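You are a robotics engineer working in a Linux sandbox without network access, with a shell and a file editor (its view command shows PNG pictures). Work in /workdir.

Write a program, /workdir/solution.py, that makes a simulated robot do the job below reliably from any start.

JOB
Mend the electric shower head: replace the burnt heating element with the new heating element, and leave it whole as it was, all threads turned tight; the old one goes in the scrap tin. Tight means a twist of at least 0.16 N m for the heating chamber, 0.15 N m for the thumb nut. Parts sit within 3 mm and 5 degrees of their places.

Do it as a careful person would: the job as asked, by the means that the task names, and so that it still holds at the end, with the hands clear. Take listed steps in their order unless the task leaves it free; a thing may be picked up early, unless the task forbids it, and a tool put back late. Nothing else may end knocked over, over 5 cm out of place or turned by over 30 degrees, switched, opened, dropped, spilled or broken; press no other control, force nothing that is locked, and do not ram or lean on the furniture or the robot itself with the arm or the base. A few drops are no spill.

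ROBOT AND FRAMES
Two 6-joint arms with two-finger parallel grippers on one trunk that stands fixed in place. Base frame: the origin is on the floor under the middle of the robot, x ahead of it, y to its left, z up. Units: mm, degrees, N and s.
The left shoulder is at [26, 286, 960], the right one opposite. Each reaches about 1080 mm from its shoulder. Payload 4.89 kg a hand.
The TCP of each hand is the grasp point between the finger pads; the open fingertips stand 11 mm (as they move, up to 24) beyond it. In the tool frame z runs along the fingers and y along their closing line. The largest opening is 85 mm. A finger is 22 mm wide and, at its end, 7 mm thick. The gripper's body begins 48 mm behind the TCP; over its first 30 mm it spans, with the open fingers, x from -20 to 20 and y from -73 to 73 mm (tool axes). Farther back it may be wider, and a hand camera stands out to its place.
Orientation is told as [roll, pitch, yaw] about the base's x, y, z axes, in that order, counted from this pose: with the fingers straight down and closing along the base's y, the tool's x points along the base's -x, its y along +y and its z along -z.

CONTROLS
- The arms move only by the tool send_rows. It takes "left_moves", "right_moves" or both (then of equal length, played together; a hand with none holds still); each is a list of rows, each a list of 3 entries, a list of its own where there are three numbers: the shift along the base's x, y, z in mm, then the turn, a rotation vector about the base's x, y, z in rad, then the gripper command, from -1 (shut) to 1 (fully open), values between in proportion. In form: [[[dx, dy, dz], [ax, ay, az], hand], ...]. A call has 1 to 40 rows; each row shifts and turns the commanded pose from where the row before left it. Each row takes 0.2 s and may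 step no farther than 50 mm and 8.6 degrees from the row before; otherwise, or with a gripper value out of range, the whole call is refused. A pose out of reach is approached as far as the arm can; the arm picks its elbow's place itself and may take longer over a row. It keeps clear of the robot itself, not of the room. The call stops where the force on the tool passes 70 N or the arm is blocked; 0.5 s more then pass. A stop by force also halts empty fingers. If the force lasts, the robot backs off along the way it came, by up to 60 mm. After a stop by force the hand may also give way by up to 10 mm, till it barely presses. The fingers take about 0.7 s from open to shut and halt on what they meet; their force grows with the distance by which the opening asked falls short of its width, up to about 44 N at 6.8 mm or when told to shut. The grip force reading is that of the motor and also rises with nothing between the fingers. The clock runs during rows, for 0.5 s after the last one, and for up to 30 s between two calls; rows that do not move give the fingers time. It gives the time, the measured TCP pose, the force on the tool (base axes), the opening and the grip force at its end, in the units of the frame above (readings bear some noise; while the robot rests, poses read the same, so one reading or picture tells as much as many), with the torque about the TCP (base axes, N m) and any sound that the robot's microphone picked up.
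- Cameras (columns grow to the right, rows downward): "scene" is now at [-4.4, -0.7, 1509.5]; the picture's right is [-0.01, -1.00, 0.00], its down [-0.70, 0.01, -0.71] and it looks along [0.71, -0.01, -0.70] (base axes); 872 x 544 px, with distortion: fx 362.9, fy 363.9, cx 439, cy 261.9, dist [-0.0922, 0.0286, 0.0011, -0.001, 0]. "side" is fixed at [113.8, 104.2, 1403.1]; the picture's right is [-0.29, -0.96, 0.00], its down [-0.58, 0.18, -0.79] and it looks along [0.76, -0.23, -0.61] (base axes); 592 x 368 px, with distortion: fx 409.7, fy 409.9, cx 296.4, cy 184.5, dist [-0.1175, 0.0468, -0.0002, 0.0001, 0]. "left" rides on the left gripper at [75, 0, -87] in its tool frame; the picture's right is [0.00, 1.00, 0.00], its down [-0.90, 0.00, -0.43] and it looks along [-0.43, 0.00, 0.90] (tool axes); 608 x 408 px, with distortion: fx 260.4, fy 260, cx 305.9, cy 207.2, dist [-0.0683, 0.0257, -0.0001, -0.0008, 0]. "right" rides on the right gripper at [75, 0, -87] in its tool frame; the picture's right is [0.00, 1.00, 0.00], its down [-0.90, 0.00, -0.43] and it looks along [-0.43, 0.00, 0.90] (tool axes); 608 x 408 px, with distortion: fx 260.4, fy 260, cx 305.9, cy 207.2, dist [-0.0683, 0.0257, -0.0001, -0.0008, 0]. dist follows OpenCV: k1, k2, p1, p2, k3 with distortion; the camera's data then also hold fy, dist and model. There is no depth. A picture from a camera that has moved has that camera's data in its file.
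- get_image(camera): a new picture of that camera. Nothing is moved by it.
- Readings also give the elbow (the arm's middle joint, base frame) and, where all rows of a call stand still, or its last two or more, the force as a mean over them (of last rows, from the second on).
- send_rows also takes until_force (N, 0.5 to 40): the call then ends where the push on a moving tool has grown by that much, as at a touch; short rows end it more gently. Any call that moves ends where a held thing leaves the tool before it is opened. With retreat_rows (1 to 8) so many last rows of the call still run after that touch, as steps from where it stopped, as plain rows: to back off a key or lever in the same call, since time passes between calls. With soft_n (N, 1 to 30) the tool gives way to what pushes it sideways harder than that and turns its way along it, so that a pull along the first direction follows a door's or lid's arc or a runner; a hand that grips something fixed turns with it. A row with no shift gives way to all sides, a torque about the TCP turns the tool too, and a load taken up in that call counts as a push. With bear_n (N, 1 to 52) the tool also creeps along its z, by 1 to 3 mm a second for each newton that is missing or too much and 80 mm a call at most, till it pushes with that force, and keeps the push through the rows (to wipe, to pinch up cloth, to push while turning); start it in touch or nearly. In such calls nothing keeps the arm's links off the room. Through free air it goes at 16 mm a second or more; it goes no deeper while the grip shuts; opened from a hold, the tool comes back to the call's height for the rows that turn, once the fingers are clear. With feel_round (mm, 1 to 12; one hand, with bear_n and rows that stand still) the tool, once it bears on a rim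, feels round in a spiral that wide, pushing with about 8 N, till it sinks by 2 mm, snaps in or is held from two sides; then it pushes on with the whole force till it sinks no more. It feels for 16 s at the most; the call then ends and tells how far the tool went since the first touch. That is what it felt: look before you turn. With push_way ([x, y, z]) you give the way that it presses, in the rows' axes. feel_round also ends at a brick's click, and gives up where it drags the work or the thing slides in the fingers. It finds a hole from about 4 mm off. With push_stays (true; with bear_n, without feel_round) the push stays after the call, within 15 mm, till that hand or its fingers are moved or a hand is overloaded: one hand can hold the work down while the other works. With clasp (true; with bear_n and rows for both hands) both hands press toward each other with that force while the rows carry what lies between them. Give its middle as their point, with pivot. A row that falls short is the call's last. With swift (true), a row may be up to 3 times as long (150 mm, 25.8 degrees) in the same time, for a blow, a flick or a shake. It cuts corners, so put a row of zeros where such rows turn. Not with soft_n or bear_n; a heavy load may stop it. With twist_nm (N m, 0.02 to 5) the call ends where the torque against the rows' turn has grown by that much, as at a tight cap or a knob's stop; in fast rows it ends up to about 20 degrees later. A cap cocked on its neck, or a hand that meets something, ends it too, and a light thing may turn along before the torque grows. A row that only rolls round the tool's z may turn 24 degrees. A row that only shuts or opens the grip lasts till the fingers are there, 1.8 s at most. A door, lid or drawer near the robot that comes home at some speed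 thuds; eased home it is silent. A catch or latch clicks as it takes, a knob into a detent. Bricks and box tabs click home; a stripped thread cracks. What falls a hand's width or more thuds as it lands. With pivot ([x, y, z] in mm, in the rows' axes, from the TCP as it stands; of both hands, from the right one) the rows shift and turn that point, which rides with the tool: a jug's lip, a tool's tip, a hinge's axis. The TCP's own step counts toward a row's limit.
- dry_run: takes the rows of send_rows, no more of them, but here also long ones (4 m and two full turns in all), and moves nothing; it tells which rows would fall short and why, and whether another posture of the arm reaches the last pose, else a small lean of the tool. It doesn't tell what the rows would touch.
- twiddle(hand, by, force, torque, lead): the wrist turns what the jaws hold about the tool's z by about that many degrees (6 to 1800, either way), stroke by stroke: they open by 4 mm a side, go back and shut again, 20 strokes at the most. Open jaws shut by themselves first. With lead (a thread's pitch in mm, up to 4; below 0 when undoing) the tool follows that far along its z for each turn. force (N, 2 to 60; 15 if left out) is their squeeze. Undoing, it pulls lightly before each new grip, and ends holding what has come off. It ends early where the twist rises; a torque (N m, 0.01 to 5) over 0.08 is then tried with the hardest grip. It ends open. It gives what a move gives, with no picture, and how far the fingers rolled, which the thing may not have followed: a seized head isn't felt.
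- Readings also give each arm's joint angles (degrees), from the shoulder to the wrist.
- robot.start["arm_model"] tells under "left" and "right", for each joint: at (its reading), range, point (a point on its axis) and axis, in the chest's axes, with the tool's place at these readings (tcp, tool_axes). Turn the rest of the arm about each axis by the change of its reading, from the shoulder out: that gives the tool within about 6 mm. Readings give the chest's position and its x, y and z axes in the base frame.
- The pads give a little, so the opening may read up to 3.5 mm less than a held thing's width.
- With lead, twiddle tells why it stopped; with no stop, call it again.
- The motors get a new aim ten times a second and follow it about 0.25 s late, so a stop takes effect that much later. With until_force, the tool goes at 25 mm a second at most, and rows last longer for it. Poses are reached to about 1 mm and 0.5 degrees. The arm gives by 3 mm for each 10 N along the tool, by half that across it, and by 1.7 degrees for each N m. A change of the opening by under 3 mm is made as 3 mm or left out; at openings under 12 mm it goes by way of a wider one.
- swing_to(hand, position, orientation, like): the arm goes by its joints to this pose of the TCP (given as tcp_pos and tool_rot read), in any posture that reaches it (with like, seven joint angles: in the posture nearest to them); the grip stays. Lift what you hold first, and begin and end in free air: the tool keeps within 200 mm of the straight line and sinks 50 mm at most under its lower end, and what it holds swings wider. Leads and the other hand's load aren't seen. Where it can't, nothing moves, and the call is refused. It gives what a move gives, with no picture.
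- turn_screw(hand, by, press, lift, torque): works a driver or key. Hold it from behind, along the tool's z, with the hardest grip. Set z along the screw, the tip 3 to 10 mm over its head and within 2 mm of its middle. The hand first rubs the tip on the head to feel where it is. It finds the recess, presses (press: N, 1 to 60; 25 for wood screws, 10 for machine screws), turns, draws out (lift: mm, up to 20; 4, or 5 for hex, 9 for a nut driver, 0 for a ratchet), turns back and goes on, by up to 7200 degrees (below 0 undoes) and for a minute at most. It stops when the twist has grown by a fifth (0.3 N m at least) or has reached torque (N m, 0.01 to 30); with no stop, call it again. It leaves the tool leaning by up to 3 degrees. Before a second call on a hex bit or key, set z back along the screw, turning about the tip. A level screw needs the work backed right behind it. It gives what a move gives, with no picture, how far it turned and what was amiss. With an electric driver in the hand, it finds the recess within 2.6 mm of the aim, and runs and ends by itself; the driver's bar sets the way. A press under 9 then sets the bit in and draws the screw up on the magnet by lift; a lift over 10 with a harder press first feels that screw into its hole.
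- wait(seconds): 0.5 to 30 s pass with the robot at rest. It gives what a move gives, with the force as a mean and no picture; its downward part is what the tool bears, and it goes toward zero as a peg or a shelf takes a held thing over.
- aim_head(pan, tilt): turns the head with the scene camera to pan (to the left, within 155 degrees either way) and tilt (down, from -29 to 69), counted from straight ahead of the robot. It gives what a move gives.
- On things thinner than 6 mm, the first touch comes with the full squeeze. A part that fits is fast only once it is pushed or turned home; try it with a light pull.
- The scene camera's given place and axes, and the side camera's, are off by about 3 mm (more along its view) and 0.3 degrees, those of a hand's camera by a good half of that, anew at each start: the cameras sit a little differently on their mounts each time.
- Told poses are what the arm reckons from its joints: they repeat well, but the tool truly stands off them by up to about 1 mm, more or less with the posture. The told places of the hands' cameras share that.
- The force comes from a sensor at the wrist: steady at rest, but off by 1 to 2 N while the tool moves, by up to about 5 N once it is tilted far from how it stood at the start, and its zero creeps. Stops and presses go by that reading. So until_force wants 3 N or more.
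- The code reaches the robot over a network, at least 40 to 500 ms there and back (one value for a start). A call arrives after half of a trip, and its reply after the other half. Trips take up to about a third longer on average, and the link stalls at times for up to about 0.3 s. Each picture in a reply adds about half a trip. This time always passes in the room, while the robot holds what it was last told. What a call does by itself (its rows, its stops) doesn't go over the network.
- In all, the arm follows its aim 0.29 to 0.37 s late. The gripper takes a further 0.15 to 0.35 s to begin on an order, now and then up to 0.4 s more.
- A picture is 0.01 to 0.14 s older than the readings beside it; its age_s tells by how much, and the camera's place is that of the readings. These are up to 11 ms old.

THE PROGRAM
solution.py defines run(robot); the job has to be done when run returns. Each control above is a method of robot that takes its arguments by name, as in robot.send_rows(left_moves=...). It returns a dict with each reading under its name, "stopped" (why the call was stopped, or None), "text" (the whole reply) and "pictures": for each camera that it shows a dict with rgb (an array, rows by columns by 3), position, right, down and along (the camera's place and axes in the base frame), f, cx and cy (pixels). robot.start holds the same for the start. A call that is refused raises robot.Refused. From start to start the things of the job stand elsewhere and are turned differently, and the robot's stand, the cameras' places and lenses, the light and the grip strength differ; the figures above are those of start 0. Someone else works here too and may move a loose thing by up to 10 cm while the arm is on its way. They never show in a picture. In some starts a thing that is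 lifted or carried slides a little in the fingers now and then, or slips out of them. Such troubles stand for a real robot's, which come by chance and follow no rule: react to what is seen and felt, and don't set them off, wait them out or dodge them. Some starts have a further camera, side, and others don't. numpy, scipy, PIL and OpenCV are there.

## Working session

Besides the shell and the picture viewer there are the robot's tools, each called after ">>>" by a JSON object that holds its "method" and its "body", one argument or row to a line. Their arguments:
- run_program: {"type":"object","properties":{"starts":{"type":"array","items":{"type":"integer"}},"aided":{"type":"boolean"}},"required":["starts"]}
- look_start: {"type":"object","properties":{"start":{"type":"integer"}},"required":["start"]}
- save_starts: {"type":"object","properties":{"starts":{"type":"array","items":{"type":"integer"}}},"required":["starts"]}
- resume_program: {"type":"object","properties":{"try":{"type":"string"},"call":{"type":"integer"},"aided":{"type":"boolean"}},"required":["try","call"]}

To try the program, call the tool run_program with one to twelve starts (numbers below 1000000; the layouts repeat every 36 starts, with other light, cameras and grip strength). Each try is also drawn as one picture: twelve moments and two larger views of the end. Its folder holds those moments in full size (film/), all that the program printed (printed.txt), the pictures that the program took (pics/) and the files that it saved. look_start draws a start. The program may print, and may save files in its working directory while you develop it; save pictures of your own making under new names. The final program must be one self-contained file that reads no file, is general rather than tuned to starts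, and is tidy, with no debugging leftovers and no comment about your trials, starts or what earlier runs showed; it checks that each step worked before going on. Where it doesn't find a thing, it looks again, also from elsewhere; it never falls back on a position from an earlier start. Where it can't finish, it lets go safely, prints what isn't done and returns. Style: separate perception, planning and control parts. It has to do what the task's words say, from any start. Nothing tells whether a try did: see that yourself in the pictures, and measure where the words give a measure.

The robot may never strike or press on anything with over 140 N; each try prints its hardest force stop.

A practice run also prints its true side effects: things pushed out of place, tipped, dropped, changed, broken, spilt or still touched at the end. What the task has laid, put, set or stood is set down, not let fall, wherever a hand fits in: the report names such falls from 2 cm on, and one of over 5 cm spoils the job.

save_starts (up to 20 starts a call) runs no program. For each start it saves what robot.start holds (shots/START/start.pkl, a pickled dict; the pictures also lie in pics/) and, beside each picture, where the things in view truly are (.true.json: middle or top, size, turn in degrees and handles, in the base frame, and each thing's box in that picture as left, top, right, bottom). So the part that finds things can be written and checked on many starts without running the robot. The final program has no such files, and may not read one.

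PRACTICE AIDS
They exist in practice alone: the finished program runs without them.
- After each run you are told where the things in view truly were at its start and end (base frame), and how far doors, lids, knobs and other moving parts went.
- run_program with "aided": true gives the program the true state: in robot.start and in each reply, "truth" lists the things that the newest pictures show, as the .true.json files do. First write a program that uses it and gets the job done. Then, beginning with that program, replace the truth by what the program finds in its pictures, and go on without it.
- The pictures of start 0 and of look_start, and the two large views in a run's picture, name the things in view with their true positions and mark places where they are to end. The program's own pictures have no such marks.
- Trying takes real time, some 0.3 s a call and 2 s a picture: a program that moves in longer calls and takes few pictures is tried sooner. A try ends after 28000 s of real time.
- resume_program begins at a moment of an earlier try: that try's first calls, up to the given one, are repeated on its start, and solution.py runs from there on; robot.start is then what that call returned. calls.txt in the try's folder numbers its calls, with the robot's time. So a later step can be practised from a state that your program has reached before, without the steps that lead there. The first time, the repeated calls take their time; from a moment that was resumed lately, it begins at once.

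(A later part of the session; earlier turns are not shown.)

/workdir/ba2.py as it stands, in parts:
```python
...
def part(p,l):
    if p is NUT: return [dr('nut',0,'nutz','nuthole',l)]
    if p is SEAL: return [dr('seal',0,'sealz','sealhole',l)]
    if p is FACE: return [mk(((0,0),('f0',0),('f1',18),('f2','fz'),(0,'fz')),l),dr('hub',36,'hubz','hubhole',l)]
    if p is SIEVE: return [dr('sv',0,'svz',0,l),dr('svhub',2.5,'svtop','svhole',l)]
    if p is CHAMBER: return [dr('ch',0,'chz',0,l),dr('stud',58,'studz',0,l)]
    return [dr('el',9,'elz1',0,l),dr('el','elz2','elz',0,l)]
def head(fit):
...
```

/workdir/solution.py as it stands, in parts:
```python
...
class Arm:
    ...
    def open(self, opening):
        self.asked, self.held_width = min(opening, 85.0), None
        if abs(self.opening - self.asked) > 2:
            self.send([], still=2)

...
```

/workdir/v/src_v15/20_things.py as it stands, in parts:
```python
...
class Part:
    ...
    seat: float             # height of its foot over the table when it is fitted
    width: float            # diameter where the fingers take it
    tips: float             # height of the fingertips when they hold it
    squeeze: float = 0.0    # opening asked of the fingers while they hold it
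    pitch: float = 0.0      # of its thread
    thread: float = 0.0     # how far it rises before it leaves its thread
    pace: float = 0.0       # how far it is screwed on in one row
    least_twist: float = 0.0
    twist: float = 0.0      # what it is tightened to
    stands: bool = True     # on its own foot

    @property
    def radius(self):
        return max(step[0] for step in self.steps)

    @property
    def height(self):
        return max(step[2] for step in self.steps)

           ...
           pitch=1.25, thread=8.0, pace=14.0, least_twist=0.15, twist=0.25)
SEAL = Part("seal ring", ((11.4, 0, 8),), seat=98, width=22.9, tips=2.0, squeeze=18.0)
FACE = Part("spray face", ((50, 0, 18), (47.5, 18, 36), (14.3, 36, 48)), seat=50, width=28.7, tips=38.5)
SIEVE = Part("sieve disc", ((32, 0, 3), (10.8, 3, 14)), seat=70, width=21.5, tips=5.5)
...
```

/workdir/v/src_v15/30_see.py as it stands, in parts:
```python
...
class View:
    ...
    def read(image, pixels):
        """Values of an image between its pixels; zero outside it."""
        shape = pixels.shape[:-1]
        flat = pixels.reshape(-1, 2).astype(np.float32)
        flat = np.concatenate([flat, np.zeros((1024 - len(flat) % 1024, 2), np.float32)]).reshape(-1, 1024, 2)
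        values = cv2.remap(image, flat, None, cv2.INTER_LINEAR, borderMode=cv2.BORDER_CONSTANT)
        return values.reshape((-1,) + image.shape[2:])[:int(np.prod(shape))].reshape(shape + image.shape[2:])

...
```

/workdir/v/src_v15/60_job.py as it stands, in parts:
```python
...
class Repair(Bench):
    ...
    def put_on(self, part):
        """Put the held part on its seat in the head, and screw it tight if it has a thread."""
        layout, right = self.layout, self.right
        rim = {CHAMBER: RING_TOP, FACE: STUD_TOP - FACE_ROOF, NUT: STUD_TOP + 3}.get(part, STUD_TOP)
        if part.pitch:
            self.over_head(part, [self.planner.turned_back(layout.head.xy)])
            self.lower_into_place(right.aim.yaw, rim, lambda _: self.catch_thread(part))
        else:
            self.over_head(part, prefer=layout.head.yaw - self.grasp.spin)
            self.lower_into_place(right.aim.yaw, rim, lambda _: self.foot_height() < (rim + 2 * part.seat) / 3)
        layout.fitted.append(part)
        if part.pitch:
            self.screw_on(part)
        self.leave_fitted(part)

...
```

```bash
cd /workdir; python3 - <<'E'
def sub(f,a,b):
    s=open(f).read(); assert s.count(a)==1,(f,a); open(f,'w').write(s.replace(a,b))
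sub('src/20_things.py','''    twist: float = 0.0      # what it is tightened to
''','''    twist: float = 0.0      # what it is tightened to
    drag: float = 0.0       # how far it is turned along as the nut comes tight on it
''')
sub('src/20_things.py','tips=2.0, squeeze=18.0)','tips=2.0, squeeze=18.0, drag=12.0)')
sub('src/20_things.py','width=28.7, tips=38.5)','width=28.7, tips=38.5, drag=9.0)')
sub('src/60_job.py','prefer=layout.head.yaw - self.grasp.spin)','prefer=layout.head.yaw + part.drag - self.grasp.spin)')
E
./mk.sh; awk 'length>120' solution.py | wc -l; cat src/38_table.py src/40_kin.py; sed -n 110,175p src/30_see.py
```

```text
2187 solution.py
0


# ======================================================================================
# Perception: the table
# ======================================================================================

EDGE_BLUR = 40.0    # how far the table's edge may be from where it is made out


def depth_behind_front(cells):
    """How far each cell of a patch lies behind the longest of its sides that face the robot."""
    hull = cv2.approxPolyDP(cv2.convexHull(cells.astype(np.float32)), 20.0, True)[:, 0]
    sides = np.roll(hull, -1, 0) - hull
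    inward = sides[:, ::-1] * (-1, 1) / np.linalg.norm(sides, axis=1, keepdims=True)
    front = np.argmax(np.linalg.norm(sides, axis=1) * (np.sum(inward * hull, 1) > 0))
    return np.maximum((cells - hull[front]) @ inward[front], 0)


def stretches(share, least):
    """The cells where some share is over a limit, but for specks and thin strips, as labelled stretches."""
    return ndimage.label(ndimage.binary_opening(ndimage.uniform_filter(share, 3) > least, iterations=2))[0]


class TableMap:
    """Where the table is bare, and where something tall stands on it."""
    STEP = 5.0
    CELLS = grid((725, -175), 525, 975, STEP)

    def __init__(self):
        self.seen, self.wood, self.floor = np.zeros((3, *self.CELLS.shape[:2]))
        self.bare = self.hull = self.top = self.room = None
        self.clutter = np.zeros((0, 4))

    def add(self, views):
        """Take in what some views show. The table's top is the hull of the largest stretch of wood, less the floor."""
        for view in views:
            pixels = view.project(np.dstack([self.CELLS, np.full(self.wood.shape, TABLE_Z)]))
            seen = view.read(view.map("clear"), pixels)
            self.seen += seen
            self.wood += view.read(view.map("wood"), pixels) * seen
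            self.floor += view.read(view.map("floor"), pixels) * seen
        wood, floor = stretches(self.wood / (self.seen + 0.3), 0.42), stretches(self.floor / (self.seen + 0.3), 0.3)
        if not wood.any():
            raise Failure("the table is not in sight")
        self.bare = wood == 1 + np.argmax(np.bincount(wood.ravel())[1:])
        corners = cv2.convexHull(np.argwhere(self.bare)[:, ::-1].astype(np.int32))
        self.hull = cv2.fillConvexPoly(np.zeros(self.bare.shape, np.uint8), corners, 1) > 0
        self.top = self.bare | self.hull & ~np.isin(floor, floor[~self.hull & (floor > 0)])

    def depth_in(self, region):
        return ndimage.distance_transform_edt(region) * self.STEP

    def sort_out(self, known):
        """Note as clutter (x, y, radius, top) what covers the table, but for known (xy, radius) things."""
        shaded = self.wood + self.floor > 0.6 * self.seen     # wood in deep shadow looks like floor
        covered = self.top & ~self.bare & ~shaded
        for xy, radius in known:
            covered &= np.linalg.norm(self.CELLS - xy, axis=2) > radius
        covered = ndimage.binary_opening(covered, iterations=2)
        self.room = self.depth_in(self.top & ~covered)
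        inland = covered & (self.depth_in(self.top) > EDGE_BLUR)
        labels, count = ndimage.label(covered & (self.depth_in(~inland) < EDGE_BLUR))
        posts = [np.zeros((0, 4))]
        for label in range(1, count + 1):
            patch = labels == label
            cells = self.CELLS[::3, ::3][patch[::3, ::3]]
            heights = np.full(len(cells), CLUTTER_HEIGHT)
            if patch.sum() * self.STEP ** 2 > LEAFLET_AREA:
                heights = np.minimum(heights + LEAFLET_SLOPE * depth_behind_front(cells), LEAFLET_HEIGHT)
            posts.append(np.column_stack([cells, np.full(len(cells), 12.0), TABLE_Z + heights]))
        self.clutter = np.concatenate(posts)

    def room_at(self, places):
        """Distance from each place to the table's edge or to clutter."""
        index = (np.reshape(places, (-1, 2)) - self.CELLS[0, 0]) / self.STEP
        return ndimage.map_coordinates(self.room, index.T, order=1)

    def tiles(self, side=TILE):
        """The middles of square tiles that cover the table, but for its very edge."""
        every = slice(None, None, int(side / self.STEP))
        return self.CELLS[every, every][ndimage.binary_erosion(self.hull, iterations=6)[every, every]]


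# ======================================================================================
# Planning
# ======================================================================================

HEADROOM = 16.0     # kept between a hand, or what it holds, and a thing that it passes over
AMPLE = 50.0        # a gap so wide that a wider one is no better
CARRY_HEIGHT = STUD_TOP + HEADROOM + 4      # at which a held part's foot passes over all things
LIFTS = (0.0, 20.0, 45.0, 85.0, CARRY_HEIGHT)       # at which a part's way up from the table is checked
AT_EASE = np.array([4, 4, 14, 4, 4, 3])     # left of each joint's range in a pose that is aimed for
IN_PASSING = AT_EASE / 2
LINK_RADIUS = 46.0      # of the forearm and the wrist


class Kinematics:
    """Closed-form model of one arm, in its elbow-up posture, and the balls that fill its shape."""

    def __init__(self, start, hand):
        model = start["arm_model"][hand]
        points = np.array(model["point"], float)
        axes = np.array(model["axis"], float)
        self.side = 1.0 if hand == "right" else -1.0
        self.shoulder = points[0] + np.array(start["chest position"])
        across = axes[1]
        flat = points - np.outer(points @ across, across)
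        tool_z = axes[6] * self.side
        self.upper = np.linalg.norm(flat[3] - flat[1])
        self.fore = np.linalg.norm(flat[4] - flat[3])
        self.wrist = abs((points[6] - points[5]) @ axes[5])
        self.flange = (np.array(model["tcp"]) - points[5]) @ tool_z
        self.offset = (points[5] - points[0]) @ across
        self.limits = np.array(model["range"], float)[[0, 1, 3, 4, 5, 6]]
        self.limits[4] = (18, 162)      # beyond these, two axes of the wrist come into line

    def solve(self, positions, axes):
        """Joint angles (n by 6) and the joints in space for n poses. The arm is straight toward one too far off."""
        positions, axes = np.reshape(positions, (-1, 3)), np.reshape(axes, (-1, 3, 3))
        tool_x, tool_z = axes[:, :, 0], axes[:, :, 2]
        centre = positions - self.flange * tool_z
        rel = centre - self.shoulder
        with np.errstate(invalid="ignore", divide="ignore"):
            swing = np.arctan2(rel[:, 1], rel[:, 0]) - np.arcsin(self.offset / np.hypot(rel[:, 0], rel[:, 1]))
            out = np.stack([np.cos(swing), np.sin(swing), 0 * swing], 1)
            across = np.cross(UP, out)
            link = np.cross(tool_z, across)
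            link /= np.linalg.norm(link, axis=1, keepdims=True)
            knee = centre - self.wrist * link
            far, high = np.sum((knee - self.shoulder) * out, 1), knee[:, 2] - self.shoulder[2]
            stretch = (far ** 2 + high ** 2 - self.upper ** 2 - self.fore ** 2) / (2 * self.upper * self.fore)
            bend = np.arccos(np.clip(stretch, -1, 1))
            lift = np.arctan2(far, high) - np.arctan2(self.fore * np.sin(bend), self.upper + self.fore * np.cos(bend))
            nod = lift + bend - np.arctan2(-link[:, 2], np.sum(link * out, 1))
            lean = np.arccos(self.side * np.sum(tool_z * across, 1))
        roll = self.side * np.arctan2(np.sum(np.cross(-link, tool_x) * tool_z, 1), -np.sum(link * tool_x, 1))
        angles = np.degrees(np.stack([self.side * swing, lift, bend, nod, lean, roll], 1))
        elbow = self.shoulder + self.upper * (np.sin(lift)[:, None] * out + np.cos(lift)[:, None] * UP)
        return angles, dict(across=across * self.side, elbow=elbow, knee=knee, link=link, centre=centre)

    def reaches(self, positions, axes, spare=AT_EASE):
        """Whether each pose is reached with every joint so far short of its end."""
        angles, _ = self.solve(positions, axes)
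        with np.errstate(invalid="ignore"):
            return np.all((angles > self.limits[:, 0] + spare) & (angles < self.limits[:, 1] - spare), 1)

    def drawn_in(self, pose, spare=AT_EASE):
        """A pose shifted level toward the shoulder till it is reached; unchanged if that does not help."""
        shifts = np.outer(np.arange(0, 300, 4), at(heading(bearing(self.shoulder - pose.position)), 0))
        return pose.shifted(shifts[np.argmax(self.reaches(pose.position + shifts, [pose.axes] * len(shifts), spare))])

    def wrist_angle(self, pose):
        """The last joint's angle, counted as a turn about the tool's z."""
        return float(self.solve(pose.position, pose.axes)[0][0, 5] * self.side)

    def glide(self, start, goal, step):
        """Poses at even steps from one pose to another, rolling the way round that the last joint allows."""
        normal = np.cross(start.axes[:, 2], goal.axes[:, 2])
        angle = np.arctan2(np.linalg.norm(normal), start.axes[:, 2] @ goal.axes[:, 2])
        swing = normal / max(np.linalg.norm(normal), 1e-9) * angle
        roll = bearing((start.axes.T @ Rotation.from_rotvec(-swing).as_matrix() @ goal.axes)[:, 0])
        roll += 360 * np.round(np.nan_to_num(self.wrist_angle(goal) - self.wrist_angle(start) - roll) / 360)
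        shift = goal.position - start.position
        count = int(np.ceil(max(np.linalg.norm(shift) / step, np.hypot(np.degrees(angle), roll) / 8.3, 1)))
        return [Pose(start.position + shift * share,
                     Rotation.from_rotvec(swing * share).as_matrix() @ start.axes @ turn(UP, roll * share))
                for share in np.arange(1, count + 1) / count]

    def balls(self, positions, axes, opening, grasp=None):
        """Centres (n by m by 3) and radii (m) of balls that cover the arm, its hand and what it holds."""
        positions, axes = np.reshape(positions, (-1, 3)), np.reshape(axes, (-1, 3, 3))
        _, j = self.solve(positions, axes)
        tool_z, across = axes[:, :, 2], j["across"]
        links = [(self.shoulder + 138 * across, j["elbow"] + 138 * across, 62, 8),
                 (j["elbow"] + 150 * across, j["elbow"] - 20 * across, 84, 4),
                 (j["elbow"] + 7 * across, j["knee"] - 127 * across, LINK_RADIUS, 10),
                 (j["knee"] - 145 * across, j["knee"], LINK_RADIUS, 5),
                 (j["knee"] - 25 * j["link"], j["centre"], LINK_RADIUS, 4),
                 (j["centre"] - 25 * tool_z, j["centre"] + 95 * tool_z, LINK_RADIUS, 4)]
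        centres = [a + (b - a) * t for a, b, _, n in links for t in np.linspace(0, 1, n)]
        radii = [r for _, _, r, n in links for _ in range(n)]
        hand = np.concatenate([hand_balls(opening), grasp.balls()]) if grasp else hand_balls(opening)
        in_space = positions[:, None] + np.einsum("nij,mj->nmi", axes, hand[:, :3])
        return np.concatenate([np.stack(centres, 1), in_space], 1), np.concatenate([radii, hand[:, 3]])


def hand_balls(opening):
    """Balls (x, y, z, radius in the tool's frame) that cover the gripper and its camera."""
    half, tip = opening / 2, finger_reach(opening)
    balls = [(0, 0, -118, 42), (0, 0, -92, 40), (0, 0, -72, 28), (52, 0, -112, 20), (78, 0, -96, 24),
             (-42, -10, -118, 20), (-42, 10, -118, 20), (-42, -10, -98, 20), (-42, 10, -98, 20)]
    for side in (-1, 1):
        balls += [(x, side * (half + 4), tip - z, 7) for x in (-6, 6) for z in (6, 18, 30)]
        balls += [(x, side * (half + 12), tip - 48, 14) for x in (-7, 7)]
        balls += [(0, side * (half * 0.5 + 36), -42, 17), (0, side * (half * 0.25 + 44), -68, 19)]
    return np.array(balls, float)
        best = np.argmax(peaks * inner * np.exp(-(offsets[1:-1] / reach) ** 2), 1)
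        rows = np.arange(len(best))
        before, top, after = (change[rows, best + step] for step in range(3))
        between = 0.125 * (after - before) / np.maximum(2 * top - before - after, 1e-9)
        in_sight = self.read(self.map("clear"), pixels) > 0.99
        plain = peaks[rows, best] * ramp(top, FAINT_EDGE, 4 * FAINT_EDGE) * in_sight
        return offsets[best + 1] + np.clip(between, -0.25, 0.25), plain

    def _colours(self):
        """How far each pixel has the colour of the table's wood, of the floor and of the red tin."""
        hue, sat, val = cv2.split(cv2.cvtColor(cv2.GaussianBlur(self.rgb, (0, 0), 0.7), cv2.COLOR_RGB2HSV))
        hue = wrap(hue - 90) + 90

        def hues(low, high, soft):
            return ramp(hue, low - soft, low) * ramp(hue, high + soft, high)

        # Cameras differ in their colour cast, so wood is told by the tint that most of the tan pixels have.
        # Where it is overexposed, it turns pale and yellow.
        tan = hues(24.5, 46, 3) * ramp(sat, 0.18, 0.27) * ramp(sat, 0.74, 0.64) * self.map("clear") > 0.5
        wood_hue, wood_sat = (np.median(hue[tan]), np.median(sat[tan])) if tan.mean() > 0.05 else (31.0, 0.45)
        tint = sat / wood_sat / (1 - 0.5 * ramp(val, 0.94, 1.0))
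        tinted = hues(min(wood_hue - 6, 26), 61, 3) * ramp(tint, 0.58, 0.72)
        maps = dict(
            wood=tinted * ramp(sat, 0.76, 0.66) * ramp(val, 0.15, 0.28),
            floor=hues(13, 22, 3) * ramp(sat, 0.55, 0.68),
            red=hues(-12, 10, 5) * ramp(sat, 0.30, 0.48) * ramp(val, 0.06, 0.14))
        return {name: image.astype(np.float32) for name, image in maps.items()}

    def _clear(self):
        """The pixels that neither the robot nor anything else in the way hides."""
        clear = np.ones(self.rgb.shape[:2], np.uint8)
        solids = list(self.in_the_way)
        for hand, (pose, opening, centres, radii) in self.arms.items():
            if hand == self.hand:
                solids += [pose.point(corners) for corners in gripper_solids(opening)]
            else:
                solids += [self._outline(centre, radius + 3) for centre, radius in zip(centres, radii)]
        for points in solids:
            points = points[(points - self.position) @ self.axes[:, 2] > 5]
            if len(points) > 2:
                cv2.fillConvexPoly(clear, cv2.convexHull(np.round(self.project(points)).astype(np.int32)), 0)
        return dict(clear=cv2.erode(clear, np.ones((5, 5)), borderValue=0).astype(np.float32))

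    def _outline(self, centre, radius):
        """Points round a ball, as the camera sees it."""
        sight = centre - self.position
        across = np.linalg.svd(sight[None])[2][1:]
        return centre + ring(radius * 1.08, 0, 12)[:, :2] @ across


def gripper_solids(opening):
    """Corners (tool frame) of convex pieces that cover the gripper as its own camera sees it."""
    half, tip = opening / 2, finger_reach(opening)

    def plate(outline, x=11.0):
        return np.array([(x, y, z) for y, z in outline], float)

    pad = [(y, z) for y in (half, half + 7.5) for z in (tip - 3, tip - 38)]
    heel = [(half + 6, tip - 11), (half + 11.5, tip - 13), (half + 15, tip - 45), (half, tip - 45)]
    links = [(half - 1, tip - 42), (half + 32, tip - 44), (half + 34, tip - 52),
             (max(63, half + 34), -62), (min(half - 2, 16), -62)]
    fingers = [np.concatenate([plate(pad), plate(pad, -9.0)]), plate(heel), plate(links)]
    return [plate(product((-30, 30), (-52, -66)))] + [piece * (1, side, 1) for piece in fingers for side in (1, -1)]
```

>>> {"method": "run_program", "body": {
  "starts": [912,913,914,915,916,917,918,919,920,921,922,923]
}}

```text
start 912: the program ran to its end; ended at 810 s after 383 calls; force stops 0; side effects: none; picture: runs/046_start912/film.png
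truly, at the start (base frame, mm): shower body middle [832.0, -116.0, 765.0], turned -82.0 degrees; spray face middle [834.0, -132.0, 814.0], turned -82.0 degrees; seal ring middle [834.0, -132.0, 842.0], turned -82.0 degrees; new heating element middle [627.0, 113.0, 775.0], turned -50.0 degrees; thumb nut middle [834.0, -132.0, 853.0], turned -82.0 degrees; scrap tin top [999.0, -231.0, 744.0], turned -67.0 degrees; spares block middle [627.0, 113.0, 750.0], turned -50.0 degrees; woven napkin middle [570.0, 460.0, 768.0], its own corners [[625.0, 475.0, 765.0], [527.0, 453.0, 740.0], [583.0, 377.0, 740.0], [668.0, 491.0, 740.0]], 23% lying open
truly, at the end (base frame, mm): shower body middle [831.0, -117.0, 765.0], turned -82.0 degrees; spray face middle [833.0, -133.0, 814.0], turned -78.0 degrees; new heating element middle [833.0, -133.0, 780.0], turned -81.0 degrees; heating chamber middle [833.0, -133.0, 804.0], turned 32.0 degrees; thumb nut middle [833.0, -133.0, 853.0], turned -79.0 degrees; burnt heating element middle [1001.0, -245.0, 757.0], turned 105.0 degrees; scrap tin top [999.0, -231.0, 744.0], turned -67.0 degrees; scrap tin middle [999.0, -231.0, 756.0], turned -67.0 degrees; woven napkin middle [570.0, 460.0, 768.0], its own corners [[625.0, 475.0, 765.0], [527.0, 453.0, 740.0], [583.0, 377.0, 740.0], [668.0, 491.0, 740.0]], 23% lying open; leaflet middle [1004.0, 130.0, 873.0], turned -53.0 degrees; spares block middle [627.0, 113.0, 750.0], turned -50.0 degrees

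start 913: the program ran to its end; ended at 856 s after 409 calls; force stops 0; side effects: none; picture: runs/046_start913/film.png
truly, at the start (base frame, mm): shower body middle [755.0, -125.0, 765.0], turned -29.0 degrees; spray face middle [770.0, -133.0, 814.0], turned -29.0 degrees; seal ring middle [770.0, -133.0, 842.0], turned -29.0 degrees; new heating element middle [632.0, 117.0, 775.0], turned -72.0 degrees; thumb nut middle [770.0, -133.0, 853.0], turned -29.0 degrees; scrap tin top [1021.0, -224.0, 744.0], turned -55.0 degrees; spares block middle [632.0, 117.0, 750.0], turned -72.0 degrees
truly, at the end (base frame, mm): shower body middle [754.0, -129.0, 765.0], turned -30.0 degrees; spray face middle [767.0, -137.0, 814.0], turned -30.0 degrees; seal ring middle [768.0, -137.0, 842.0], turned 155.0 degrees; new heating element middle [768.0, -137.0, 780.0], turned -31.0 degrees; heating chamber middle [768.0, -137.0, 804.0], turned -7.0 degrees; thumb nut middle [768.0, -137.0, 853.0], turned -84.0 degrees; burnt heating element middle [993.0, -192.0, 756.0], turned -60.0 degrees; scrap tin top [1021.0, -224.0, 744.0], turned -55.0 degrees; woven napkin middle [570.0, 460.0, 768.0], its own corners [[625.0, 475.0, 765.0], [527.0, 453.0, 740.0], [583.0, 377.0, 740.0], [668.0, 491.0, 740.0]], 23% lying open; scrap tin middle [1021.0, -224.0, 756.0], turned -55.0 degrees; leaflet middle [976.0, 126.0, 873.0], turned -38.0 degrees; spares block middle [632.0, 117.0, 750.0], turned -72.0 degrees
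Setback: the seal ring was not where it had been.

start 914: the program ran to its end; ended at 859 s after 456 calls; force stops 0; side effects: none; picture: runs/046_start914/film.png
truly, at the start (base frame, mm): shower body middle [837.0, -203.0, 765.0], turned -11.0 degrees; spray face middle [854.0, -206.0, 814.0], turned -11.0 degrees; seal ring middle [854.0, -206.0, 842.0], turned -11.0 degrees; new heating element middle [671.0, 108.0, 775.0], turned -54.0 degrees; thumb nut middle [854.0, -206.0, 853.0], turned -11.0 degrees; scrap tin top [1070.0, -241.0, 744.0], turned -25.0 degrees; spares block middle [671.0, 108.0, 750.0], turned -54.0 degrees
truly, at the end (base frame, mm): shower body middle [837.0, -204.0, 765.0], turned -12.0 degrees; spray face middle [854.0, -207.0, 814.0], turned -10.0 degrees; seal ring middle [853.0, -207.0, 842.0], turned -21.0 degrees; new heating element middle [853.0, -207.0, 780.0], turned -12.0 degrees; heating chamber middle [853.0, -207.0, 804.0], turned -24.0 degrees; thumb nut middle [853.0, -207.0, 853.0], turned 113.0 degrees; burnt heating element middle [1056.0, -235.0, 757.0], turned -38.0 degrees; scrap tin top [1070.0, -241.0, 744.0], turned -25.0 degrees; scrap tin middle [1070.0, -241.0, 756.0], turned -25.0 degrees; woven napkin middle [640.0, 460.0, 768.0], its own corners [[696.0, 475.0, 765.0], [598.0, 453.0, 740.0], [654.0, 377.0, 740.0], [738.0, 491.0, 740.0]], 23% lying open; leaflet middle [1067.0, 120.0, 873.0], turned -44.0 degrees; spares block middle [670.0, 108.0, 750.0], turned -54.0 degrees
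Setback: the seal ring did not go into its place.

start 915: the program ran to its end; ended at 1246 s after 562 calls; force stops 0; side effects: none; picture: runs/046_start915/film.png
truly, at the start (base frame, mm): shower body middle [706.0, -31.0, 765.0], turned -12.0 degrees; spray face middle [722.0, -34.0, 814.0], turned -12.0 degrees; seal ring middle [722.0, -34.0, 842.0], turned -12.0 degrees; new heating element middle [589.0, 113.0, 775.0], turned -36.0 degrees; thumb nut middle [722.0, -34.0, 853.0], turned -12.0 degrees; scrap tin top [1004.0, -253.0, 744.0], turned -39.0 degrees; woven napkin middle [570.0, 460.0, 768.0], its own corners [[625.0, 475.0, 765.0], [527.0, 453.0, 740.0], [583.0, 377.0, 740.0], [668.0, 491.0, 740.0]], 23% lying open; spares block middle [589.0, 113.0, 750.0], turned -36.0 degrees; leaflet middle [999.0, 135.0, 873.0], turned -41.0 degrees
truly, at the end (base frame, mm): shower body middle [726.0, -30.0, 765.0], turned -21.0 degrees; spray face middle [741.0, -36.0, 814.0], turned 83.0 degrees; seal ring middle [741.0, -36.0, 842.0], turned 76.0 degrees; new heating element middle [741.0, -36.0, 780.0], turned -21.0 degrees; heating chamber middle [741.0, -36.0, 804.0], turned 16.0 degrees; thumb nut middle [741.0, -36.0, 853.0], turned 123.0 degrees; burnt heating element middle [978.0, -240.0, 757.0], turned -41.0 degrees; scrap tin top [1004.0, -254.0, 744.0], turned -39.0 degrees; spares block middle [589.0, 113.0, 750.0], turned -36.0 degrees; leaflet middle [999.0, 135.0, 873.0], turned -41.0 degrees; woven napkin middle [570.0, 460.0, 768.0], its own corners [[625.0, 475.0, 765.0], [527.0, 453.0, 740.0], [583.0, 377.0, 740.0], [668.0, 491.0, 740.0]], 23% lying open; scrap tin middle [1004.0, -254.0, 756.0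], turned -39.0 degrees
Setback: what the right hand held has slipped out.
Setback: the thumb nut is upside down.
Setback: what the right hand held has slipped out.
Setback: the fingers met something over the thumb nut.
Setback: the fingers met something over the thumb nut.
Setback: the fingers met something over the thumb nut.
Setback: the shower head's pipe was not where it had been.
Setback: the thumb nut is upside down.

start 916: the program ran to its end; ended at 829 s after 377 calls; force stops 0; side effects: none; picture: runs/046_start916/film.png
truly, at the start (base frame, mm): shower body middle [605.0, -501.0, 765.0], turned -86.0 degrees; spray face middle [606.0, -518.0, 814.0], turned -86.0 degrees; seal ring middle [606.0, -518.0, 842.0], turned -86.0 degrees; new heating element middle [547.0, -252.0, 775.0], turned -85.0 degrees; thumb nut middle [606.0, -518.0, 853.0], turned -86.0 degrees; scrap tin top [601.0, -761.0, 744.0], turned -83.0 degrees; spares block middle [547.0, -252.0, 750.0], turned -85.0 degrees; scrap tin middle [601.0, -761.0, 756.0], turned -83.0 degrees; leaflet middle [841.0, -490.0, 873.0], turned -75.0 degrees; woven napkin middle [778.0, 23.0, 768.0], its own corners [[828.0, -6.0, 765.0], [743.0, 48.0, 740.0], [729.0, -45.0, 740.0], [869.0, -24.0, 740.0]], 23% lying open
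truly, at the end (base frame, mm): shower body middle [607.0, -502.0, 765.0], turned -87.0 degrees; spray face middle [607.0, -518.0, 814.0], turned -86.0 degrees; seal ring middle [608.0, -518.0, 842.0], turned -80.0 degrees; new heating element middle [608.0, -518.0, 780.0], turned -86.0 degrees; heating chamber middle [608.0, -518.0, 804.0], turned -26.0 degrees; thumb nut middle [608.0, -518.0, 853.0], turned -147.0 degrees; burnt heating element middle [589.0, -737.0, 757.0], turned -82.0 degrees; scrap tin top [601.0, -761.0, 744.0], turned -83.0 degrees; leaflet middle [841.0, -490.0, 873.0], turned -75.0 degrees; scrap tin middle [601.0, -761.0, 756.0], turned -83.0 degrees; spares block middle [547.0, -252.0, 750.0], turned -85.0 degrees

start 917: the program ran to its end; ended at 799 s after 374 calls; force stops 0; side effects: none; picture: runs/046_start917/film.png
truly, at the start (base frame, mm): shower body middle [801.0, -77.0, 765.0], turned 22.0 degrees; spray face middle [817.0, -71.0, 814.0], turned 22.0 degrees; seal ring middle [817.0, -71.0, 842.0], turned 22.0 degrees; new heating element middle [609.0, 105.0, 775.0], turned -36.0 degrees; thumb nut middle [817.0, -71.0, 853.0], turned 22.0 degrees; scrap tin top [1019.0, -235.0, 744.0], turned -72.0 degrees; woven napkin middle [570.0, 460.0, 768.0], its own corners [[625.0, 475.0, 765.0], [527.0, 453.0, 740.0], [583.0, 377.0, 740.0], [668.0, 491.0, 740.0]], 23% lying open; spares block middle [609.0, 105.0, 750.0], turned -36.0 degrees
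truly, at the end (base frame, mm): shower body middle [801.0, -77.0, 765.0], turned 21.0 degrees; spray face middle [817.0, -72.0, 814.0], turned 21.0 degrees; seal ring middle [817.0, -71.0, 842.0], turned 16.0 degrees; new heating element middle [817.0, -72.0, 780.0], turned 21.0 degrees; heating chamber middle [817.0, -72.0, 804.0], turned 18.0 degrees; thumb nut middle [817.0, -72.0, 853.0], turned 147.0 degrees; burnt heating element middle [1018.0, -270.0, 757.0], turned 108.0 degrees; scrap tin top [1019.0, -235.0, 744.0], turned -72.0 degrees; leaflet middle [986.0, 120.0, 873.0], turned -46.0 degrees; woven napkin middle [570.0, 460.0, 768.0], its own corners [[625.0, 475.0, 765.0], [527.0, 453.0, 740.0], [583.0, 377.0, 740.0], [668.0, 491.0, 740.0]], 23% lying open; scrap tin middle [1019.0, -235.0, 756.0], turned -72.0 degrees; spares block middle [609.0, 105.0, 750.0], turned -36.0 degrees

start 918: the program ran to its end; ended at 906 s after 383 calls; force stops 0; side effects: none; picture: runs/046_start918/film.png
truly, at the start (base frame, mm): shower body middle [786.0, -200.0, 765.0], turned -121.0 degrees; spray face middle [778.0, -214.0, 814.0], turned -121.0 degrees; seal ring middle [778.0, -214.0, 842.0], turned -121.0 degrees; new heating element middle [658.0, 26.0, 775.0], turned -64.0 degrees; thumb nut middle [778.0, -214.0, 853.0], turned -121.0 degrees; scrap tin top [1035.0, -362.0, 744.0], turned -34.0 degrees; spares block middle [658.0, 26.0, 750.0], turned -64.0 degrees; woven napkin middle [605.0, 354.0, 768.0], its own corners [[661.0, 369.0, 765.0], [562.0, 347.0, 740.0], [618.0, 271.0, 740.0], [703.0, 385.0, 740.0]], 23% lying open
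truly, at the end (base frame, mm): shower body middle [784.0, -199.0, 765.0], turned -122.0 degrees; spray face middle [776.0, -213.0, 814.0], turned -125.0 degrees; seal ring middle [775.0, -214.0, 842.0], turned -127.0 degrees; new heating element middle [775.0, -213.0, 780.0], turned -120.0 degrees; heating chamber middle [775.0, -213.0, 804.0], turned -43.0 degrees; thumb nut middle [775.0, -213.0, 853.0], turned -2.0 degrees; burnt heating element middle [1017.0, -349.0, 757.0], turned 133.0 degrees; scrap tin top [1035.0, -362.0, 744.0], turned -34.0 degrees; spares block middle [657.0, 26.0, 750.0], turned -64.0 degrees; woven napkin middle [605.0, 354.0, 768.0], its own corners [[661.0, 369.0, 765.0], [562.0, 347.0, 740.0], [618.0, 271.0, 740.0], [703.0, 385.0, 740.0]], 23% lying open; scrap tin middle [1035.0, -362.0, 756.0], turned -34.0 degrees; leaflet middle [1018.0, 50.0, 873.0], turned -52.0 degrees
Setback: the sieve disc was not where it had been.

start 919: the program ran to its end; ended at 790 s after 381 calls; force stops 0; side effects: none; picture: runs/046_start919/film.png
truly, at the start (base frame, mm): shower body middle [827.0, -54.0, 765.0], turned -6.0 degrees; spray face middle [844.0, -56.0, 814.0], turned -6.0 degrees; new heating element middle [616.0, 112.0, 775.0], turned -44.0 degrees; thumb nut middle [844.0, -56.0, 853.0], turned -6.0 degrees; scrap tin top [1010.0, -217.0, 744.0], turned -58.0 degrees; spares block middle [616.0, 112.0, 750.0], turned -44.0 degrees; woven napkin middle [570.0, 460.0, 768.0], its own corners [[625.0, 475.0, 765.0], [527.0, 453.0, 740.0], [583.0, 377.0, 740.0], [668.0, 491.0, 740.0]], 23% lying open
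truly, at the end (base frame, mm): shower body middle [828.0, -53.0, 765.0], turned -6.0 degrees; spray face middle [844.0, -56.0, 814.0], turned -3.0 degrees; new heating element middle [844.0, -55.0, 780.0], turned -6.0 degrees; heating chamber middle [844.0, -55.0, 804.0], turned -19.0 degrees; thumb nut middle [844.0, -55.0, 853.0], turned 142.0 degrees; burnt heating element middle [994.0, -179.0, 756.0], turned 111.0 degrees; scrap tin top [1009.0, -217.0, 744.0], turned -58.0 degrees; leaflet middle [984.0, 142.0, 873.0], turned -41.0 degrees; scrap tin middle [1009.0, -217.0, 756.0], turned -58.0 degrees; woven napkin middle [570.0, 460.0, 768.0], its own corners [[625.0, 475.0, 765.0], [527.0, 453.0, 740.0], [583.0, 377.0, 740.0], [668.0, 491.0, 740.0]], 23% lying open; spares block middle [616.0, 111.0, 750.0], turned -44.0 degrees

start 920: the program ran to its end; ended at 752 s after 373 calls; force stops 0; side effects: none; picture: runs/046_start920/film.png
truly, at the start (base frame, mm): shower body middle [809.0, 12.0, 765.0], turned 4.0 degrees; spray face middle [825.0, 13.0, 814.0], turned 4.0 degrees; seal ring middle [825.0, 13.0, 842.0], turned 4.0 degrees; new heating element middle [637.0, 167.0, 775.0], turned -49.0 degrees; thumb nut middle [825.0, 13.0, 853.0], turned 4.0 degrees; scrap tin top [1033.0, -208.0, 744.0], turned -39.0 degrees; spares block middle [637.0, 167.0, 750.0], turned -49.0 degrees; woven napkin middle [605.0, 496.0, 768.0], its own corners [[661.0, 510.0, 765.0], [562.0, 488.0, 740.0], [618.0, 413.0, 740.0], [703.0, 526.0, 740.0]], 23% lying open; leaflet middle [1035.0, 159.0, 873.0], turned -48.0 degrees
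truly, at the end (base frame, mm): shower body middle [808.0, 11.0, 765.0], turned 3.0 degrees; spray face middle [825.0, 11.0, 814.0], turned 5.0 degrees; seal ring middle [825.0, 11.0, 842.0], turned 8.0 degrees; new heating element middle [825.0, 12.0, 780.0], turned 5.0 degrees; heating chamber middle [825.0, 12.0, 804.0], turned -38.0 degrees; thumb nut middle [825.0, 12.0, 853.0], turned 126.0 degrees; burnt heating element middle [996.0, -183.0, 756.0], turned 141.0 degrees; scrap tin top [1033.0, -209.0, 744.0], turned -39.0 degrees; leaflet middle [1035.0, 159.0, 873.0], turned -48.0 degrees; spares block middle [637.0, 167.0, 750.0], turned -49.0 degrees; woven napkin middle [605.0, 496.0, 768.0], its own corners [[661.0, 510.0, 765.0], [562.0, 488.0, 740.0], [618.0, 413.0, 740.0], [703.0, 526.0, 740.0]], 23% lying open; scrap tin middle [1033.0, -209.0, 756.0], turned -39.0 degrees

start 921: the program ran to its end; ended at 795 s after 395 calls; force stops 0; side effects: none; picture: runs/046_start921/film.png
truly, at the start (base frame, mm): shower body middle [810.0, -169.0, 765.0], turned -36.0 degrees; spray face middle [823.0, -179.0, 814.0], turned -36.0 degrees; seal ring middle [823.0, -179.0, 842.0], turned -36.0 degrees; new heating element middle [604.0, 173.0, 775.0], turned -42.0 degrees; thumb nut middle [823.0, -179.0, 853.0], turned -36.0 degrees; scrap tin top [1004.0, -174.0, 744.0], turned -38.0 degrees; spares block middle [604.0, 173.0, 750.0], turned -42.0 degrees
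truly, at the end (base frame, mm): shower body middle [810.0, -169.0, 765.0], turned -36.0 degrees; spray face middle [823.0, -179.0, 814.0], turned -37.0 degrees; seal ring middle [822.0, -178.0, 842.0], turned -30.0 degrees; new heating element middle [823.0, -179.0, 780.0], turned -35.0 degrees; heating chamber middle [823.0, -179.0, 804.0], turned 2.0 degrees; thumb nut middle [823.0, -179.0, 853.0], turned -108.0 degrees; burnt heating element middle [980.0, -164.0, 757.0], turned -42.0 degrees; scrap tin top [1004.0, -174.0, 744.0], turned -38.0 degrees; scrap tin middle [1004.0, -174.0, 756.0], turned -38.0 degrees; woven napkin middle [570.0, 531.0, 768.0], its own corners [[625.0, 546.0, 765.0], [527.0, 523.0, 740.0], [583.0, 448.0, 740.0], [668.0, 562.0, 740.0]], 23% lying open; spares block middle [604.0, 173.0, 750.0], turned -42.0 degrees; leaflet middle [975.0, 224.0, 873.0], turned -52.0 degrees

start 922: the program ran to its end; ended at 886 s after 387 calls; force stops 0; side effects: none; picture: runs/046_start922/film.png
truly, at the start (base frame, mm): shower body middle [770.0, -223.0, 765.0], turned -54.0 degrees; spray face middle [779.0, -236.0, 814.0], turned -54.0 degrees; seal ring middle [779.0, -236.0, 842.0], turned -54.0 degrees; new heating element middle [609.0, 102.0, 775.0], turned -69.0 degrees; thumb nut middle [779.0, -236.0, 853.0], turned -54.0 degrees; scrap tin top [988.0, -243.0, 744.0], turned -60.0 degrees; spares block middle [609.0, 102.0, 750.0], turned -69.0 degrees
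truly, at the end (base frame, mm): shower body middle [768.0, -224.0, 765.0], turned -55.0 degrees; spray face middle [777.0, -238.0, 814.0], turned -70.0 degrees; seal ring middle [777.0, -238.0, 842.0], turned -68.0 degrees; new heating element middle [777.0, -238.0, 780.0], turned -52.0 degrees; heating chamber middle [777.0, -238.0, 804.0], turned 1.0 degrees; thumb nut middle [777.0, -238.0, 853.0], turned 76.0 degrees; burnt heating element middle [970.0, -207.0, 756.0], turned -70.0 degrees; scrap tin top [987.0, -243.0, 744.0], turned -60.0 degrees; scrap tin middle [987.0, -243.0, 756.0], turned -60.0 degrees; woven napkin middle [570.0, 460.0, 768.0], its own corners [[625.0, 475.0, 765.0], [527.0, 453.0, 740.0], [583.0, 377.0, 740.0], [668.0, 491.0, 740.0]], 23% lying open; spares block middle [608.0, 101.0, 750.0], turned -69.0 degrees

start 923: the program ran to its end; ended at 857 s after 372 calls; force stops 0; side effects: none; picture: runs/046_start923/film.png
truly, at the start (base frame, mm): shower body middle [833.0, -126.0, 765.0], turned -14.0 degrees; spray face middle [849.0, -130.0, 814.0], turned -14.0 degrees; seal ring middle [849.0, -130.0, 842.0], turned -14.0 degrees; new heating element middle [665.0, 82.0, 775.0], turned -34.0 degrees; thumb nut middle [849.0, -130.0, 853.0], turned -14.0 degrees; scrap tin top [1011.0, -265.0, 744.0], turned -35.0 degrees; spares block middle [665.0, 82.0, 750.0], turned -34.0 degrees; woven napkin middle [605.0, 425.0, 768.0], its own corners [[661.0, 440.0, 765.0], [562.0, 417.0, 740.0], [618.0, 342.0, 740.0], [703.0, 456.0, 740.0]], 23% lying open; leaflet middle [1017.0, 118.0, 873.0], turned -34.0 degrees
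truly, at the end (base frame, mm): shower body middle [832.0, -128.0, 765.0], turned -14.0 degrees; spray face middle [849.0, -133.0, 814.0], turned -18.0 degrees; seal ring middle [848.0, -133.0, 842.0], turned -18.0 degrees; new heating element middle [848.0, -132.0, 780.0], turned -15.0 degrees; heating chamber middle [848.0, -132.0, 804.0], turned -42.0 degrees; thumb nut middle [848.0, -132.0, 853.0], turned -128.0 degrees; burnt heating element middle [991.0, -248.0, 757.0], turned -43.0 degrees; scrap tin top [1011.0, -265.0, 744.0], turned -35.0 degrees; scrap tin middle [1011.0, -265.0, 756.0], turned -35.0 degrees; woven napkin middle [605.0, 425.0, 768.0], its own corners [[661.0, 440.0, 765.0], [562.0, 417.0, 740.0], [618.0, 342.0, 740.0], [703.0, 456.0, 740.0]], 23% lying open; leaflet middle [1017.0, 118.0, 873.0], turned -34.0 degrees; spares block middle [665.0, 82.0, 750.0], turned -34.0 degrees
```

```bash
cd /workdir; ls runs/046_start915 runs/046_start915/pics | tr '\n' ' ' | sed 's/[0-9]*_[a-z]*.json //g'; echo; sed -n 1,3p runs/046_start915/calls.txt; grep -n "" runs/046_start915/calls.txt | sed -n '315,345p' | cut -c1-260
```

```text
runs/046_start915: calls.txt film film.png pics printed.txt solution.py  runs/046_start915/pics: 000_left.png 000_right.png 000_scene.png 000_side.png 005_scene.png 006_right.png 009_right.png 011_right.png 014_right.png 016_right.png 019_right.png 022_right.png 026_right.png 033_right.png 037_right.png 108_right.png 110_right.png 120_right.png 122_right.png 130_right.png 134_right.png 138_right.png 143_right.png 148_right.png 151_right.png 156_right.png 162_right.png 167_right.png 170_right.png 177_right.png 181_right.png 184_right.png 191_right.png 195_right.png 199_right.png 236_right.png 240_right.png 244_right.png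 251_right.png 256_right.png 259_right.png 267_right.png 272_right.png 276_right.png 280_right.png 298_right.png 301_right.png 308_right.png 339_right.png 342_right.png 347_right.png 354_right.png 358_right.png 363_right.png 370_right.png 373_right.png 379_right.png 386_right.png 390_right.png 398_right.png 410_right.png 414_right.png 424_right.png 432_right.png 434_right.png 438_right.png 440_right.png 444_right.png 449_right.png 453_right.png 459_right.png 463_right.png 467_right.png 473_right.png 476_right.png 479_right.png 484_right.png 497_right.png 501_right.png 511_right.png 516_right.png 520_right.png 523_right.png 529_right.png 533_right.png 538_right.png 546_right.png 550_right.png 612_right.png 
1 6.7 s send_rows
2 8.5 s send_rows
3 9.9 s aim_head
315:315 693.8 s send_rows
316:316 695.2 s send_rows
317:317 698.6 s send_rows
318:318 698.9 s get_image
319:319 700.6 s send_rows
320:320 703.1 s send_rows
321:321 704.1 s send_rows
322:322 708.5 s send_rows
323:323 710.2 s send_rows
324:324 711.7 s send_rows
325:325 712.0 s get_image
326:326 714.1 s send_rows
327:327 716.9 s send_rows
328:328 717.2 s get_image
329:329 719.7 s send_rows
330:330 721.8 s send_rows
331:331 723.3 s send_rows
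332:332 726.3 s send_rows
333:333 726.6 s get_image
334:334 728.3 s send_rows
335:335 729.6 s send_rows
336:336 730.8 s send_rows
337:337 733.8 s send_rows
338:338 735.5 s send_rows
339:339 736.8 s send_rows
340:340 737.1 s get_image
341:341 739.0 s send_rows
342:342 747.3 s send_rows
343:343 748.4 s send_rows
344:344 748.7 s get_image
345:345 751.3 s send_rows
```

View /workdir/runs/046_start915/film.png

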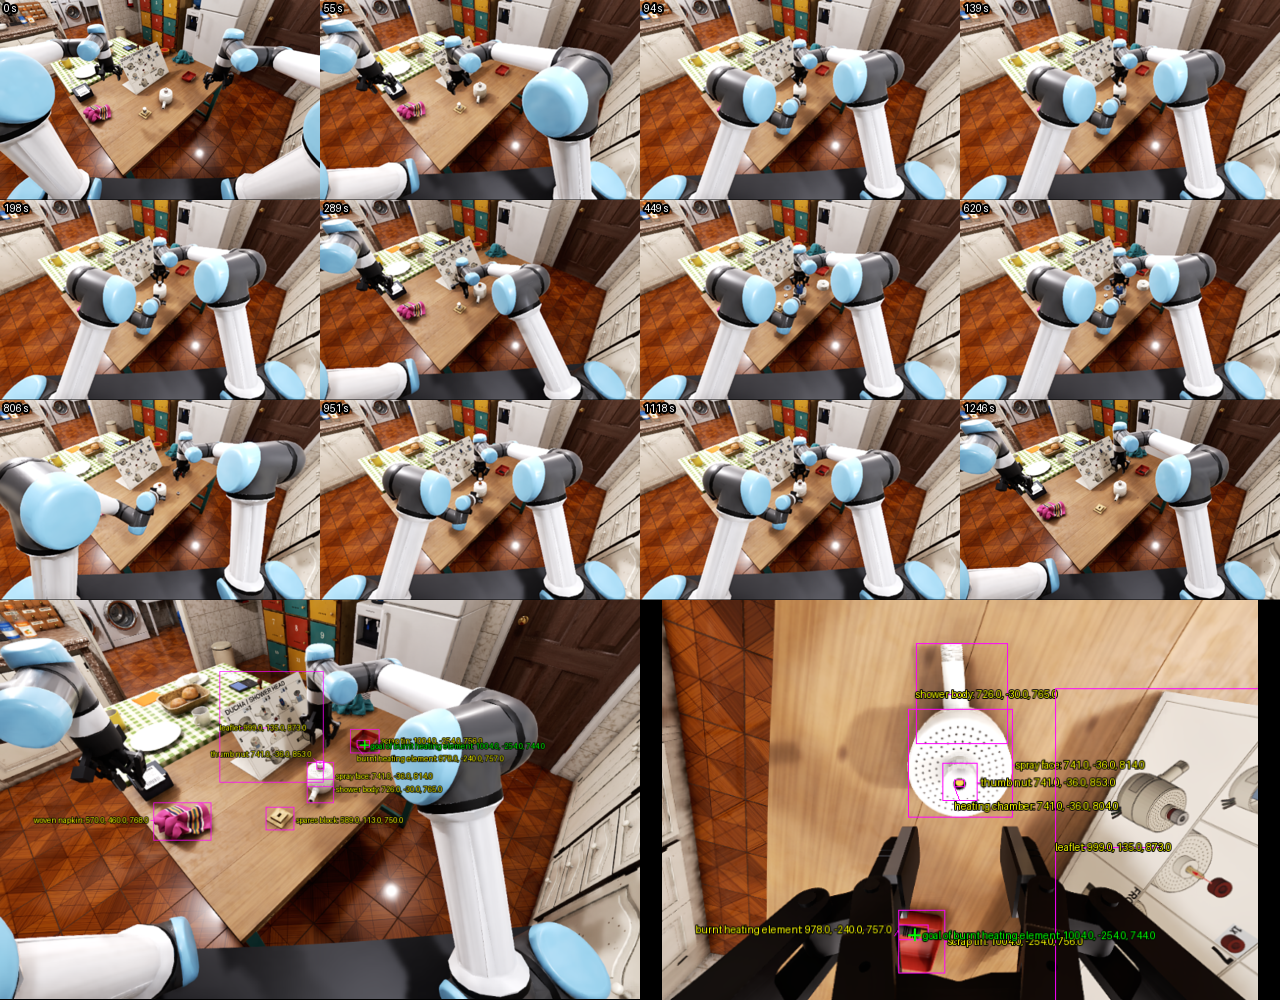

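```bash
cd /workdir; cat > /tmp/sheet.py <<'E'
import sys,cv2,numpy as np,json
run=sys.argv[1]; cols=int(sys.argv[2]); ims=[]
for n in sys.argv[3:]:
    im=cv2.imread('runs/%s/pics/%s_right.png'%(run,n.zfill(3)))[20:340,104:504]
    im=cv2.resize(im,(320,256),interpolation=cv2.INTER_AREA); cv2.putText(im,n,(3,16),0,.6,(255,0,0),2); ims.append(im)
while len(ims)%cols: ims.append(ims[0]*0)
cv2.imwrite('v/a.png',np.vstack([np.hstack(ims[i:i+cols]) for i in range(0,len(ims),cols)]))
E
python3 /tmp/sheet.py 046_start915 5 108 110 120 122 130 134 398 410 414 424 432 434 438 440 444 449 453 459 463 467 473 476 479 484 497 501 511 516 520 523
```

```text
(no output)
```

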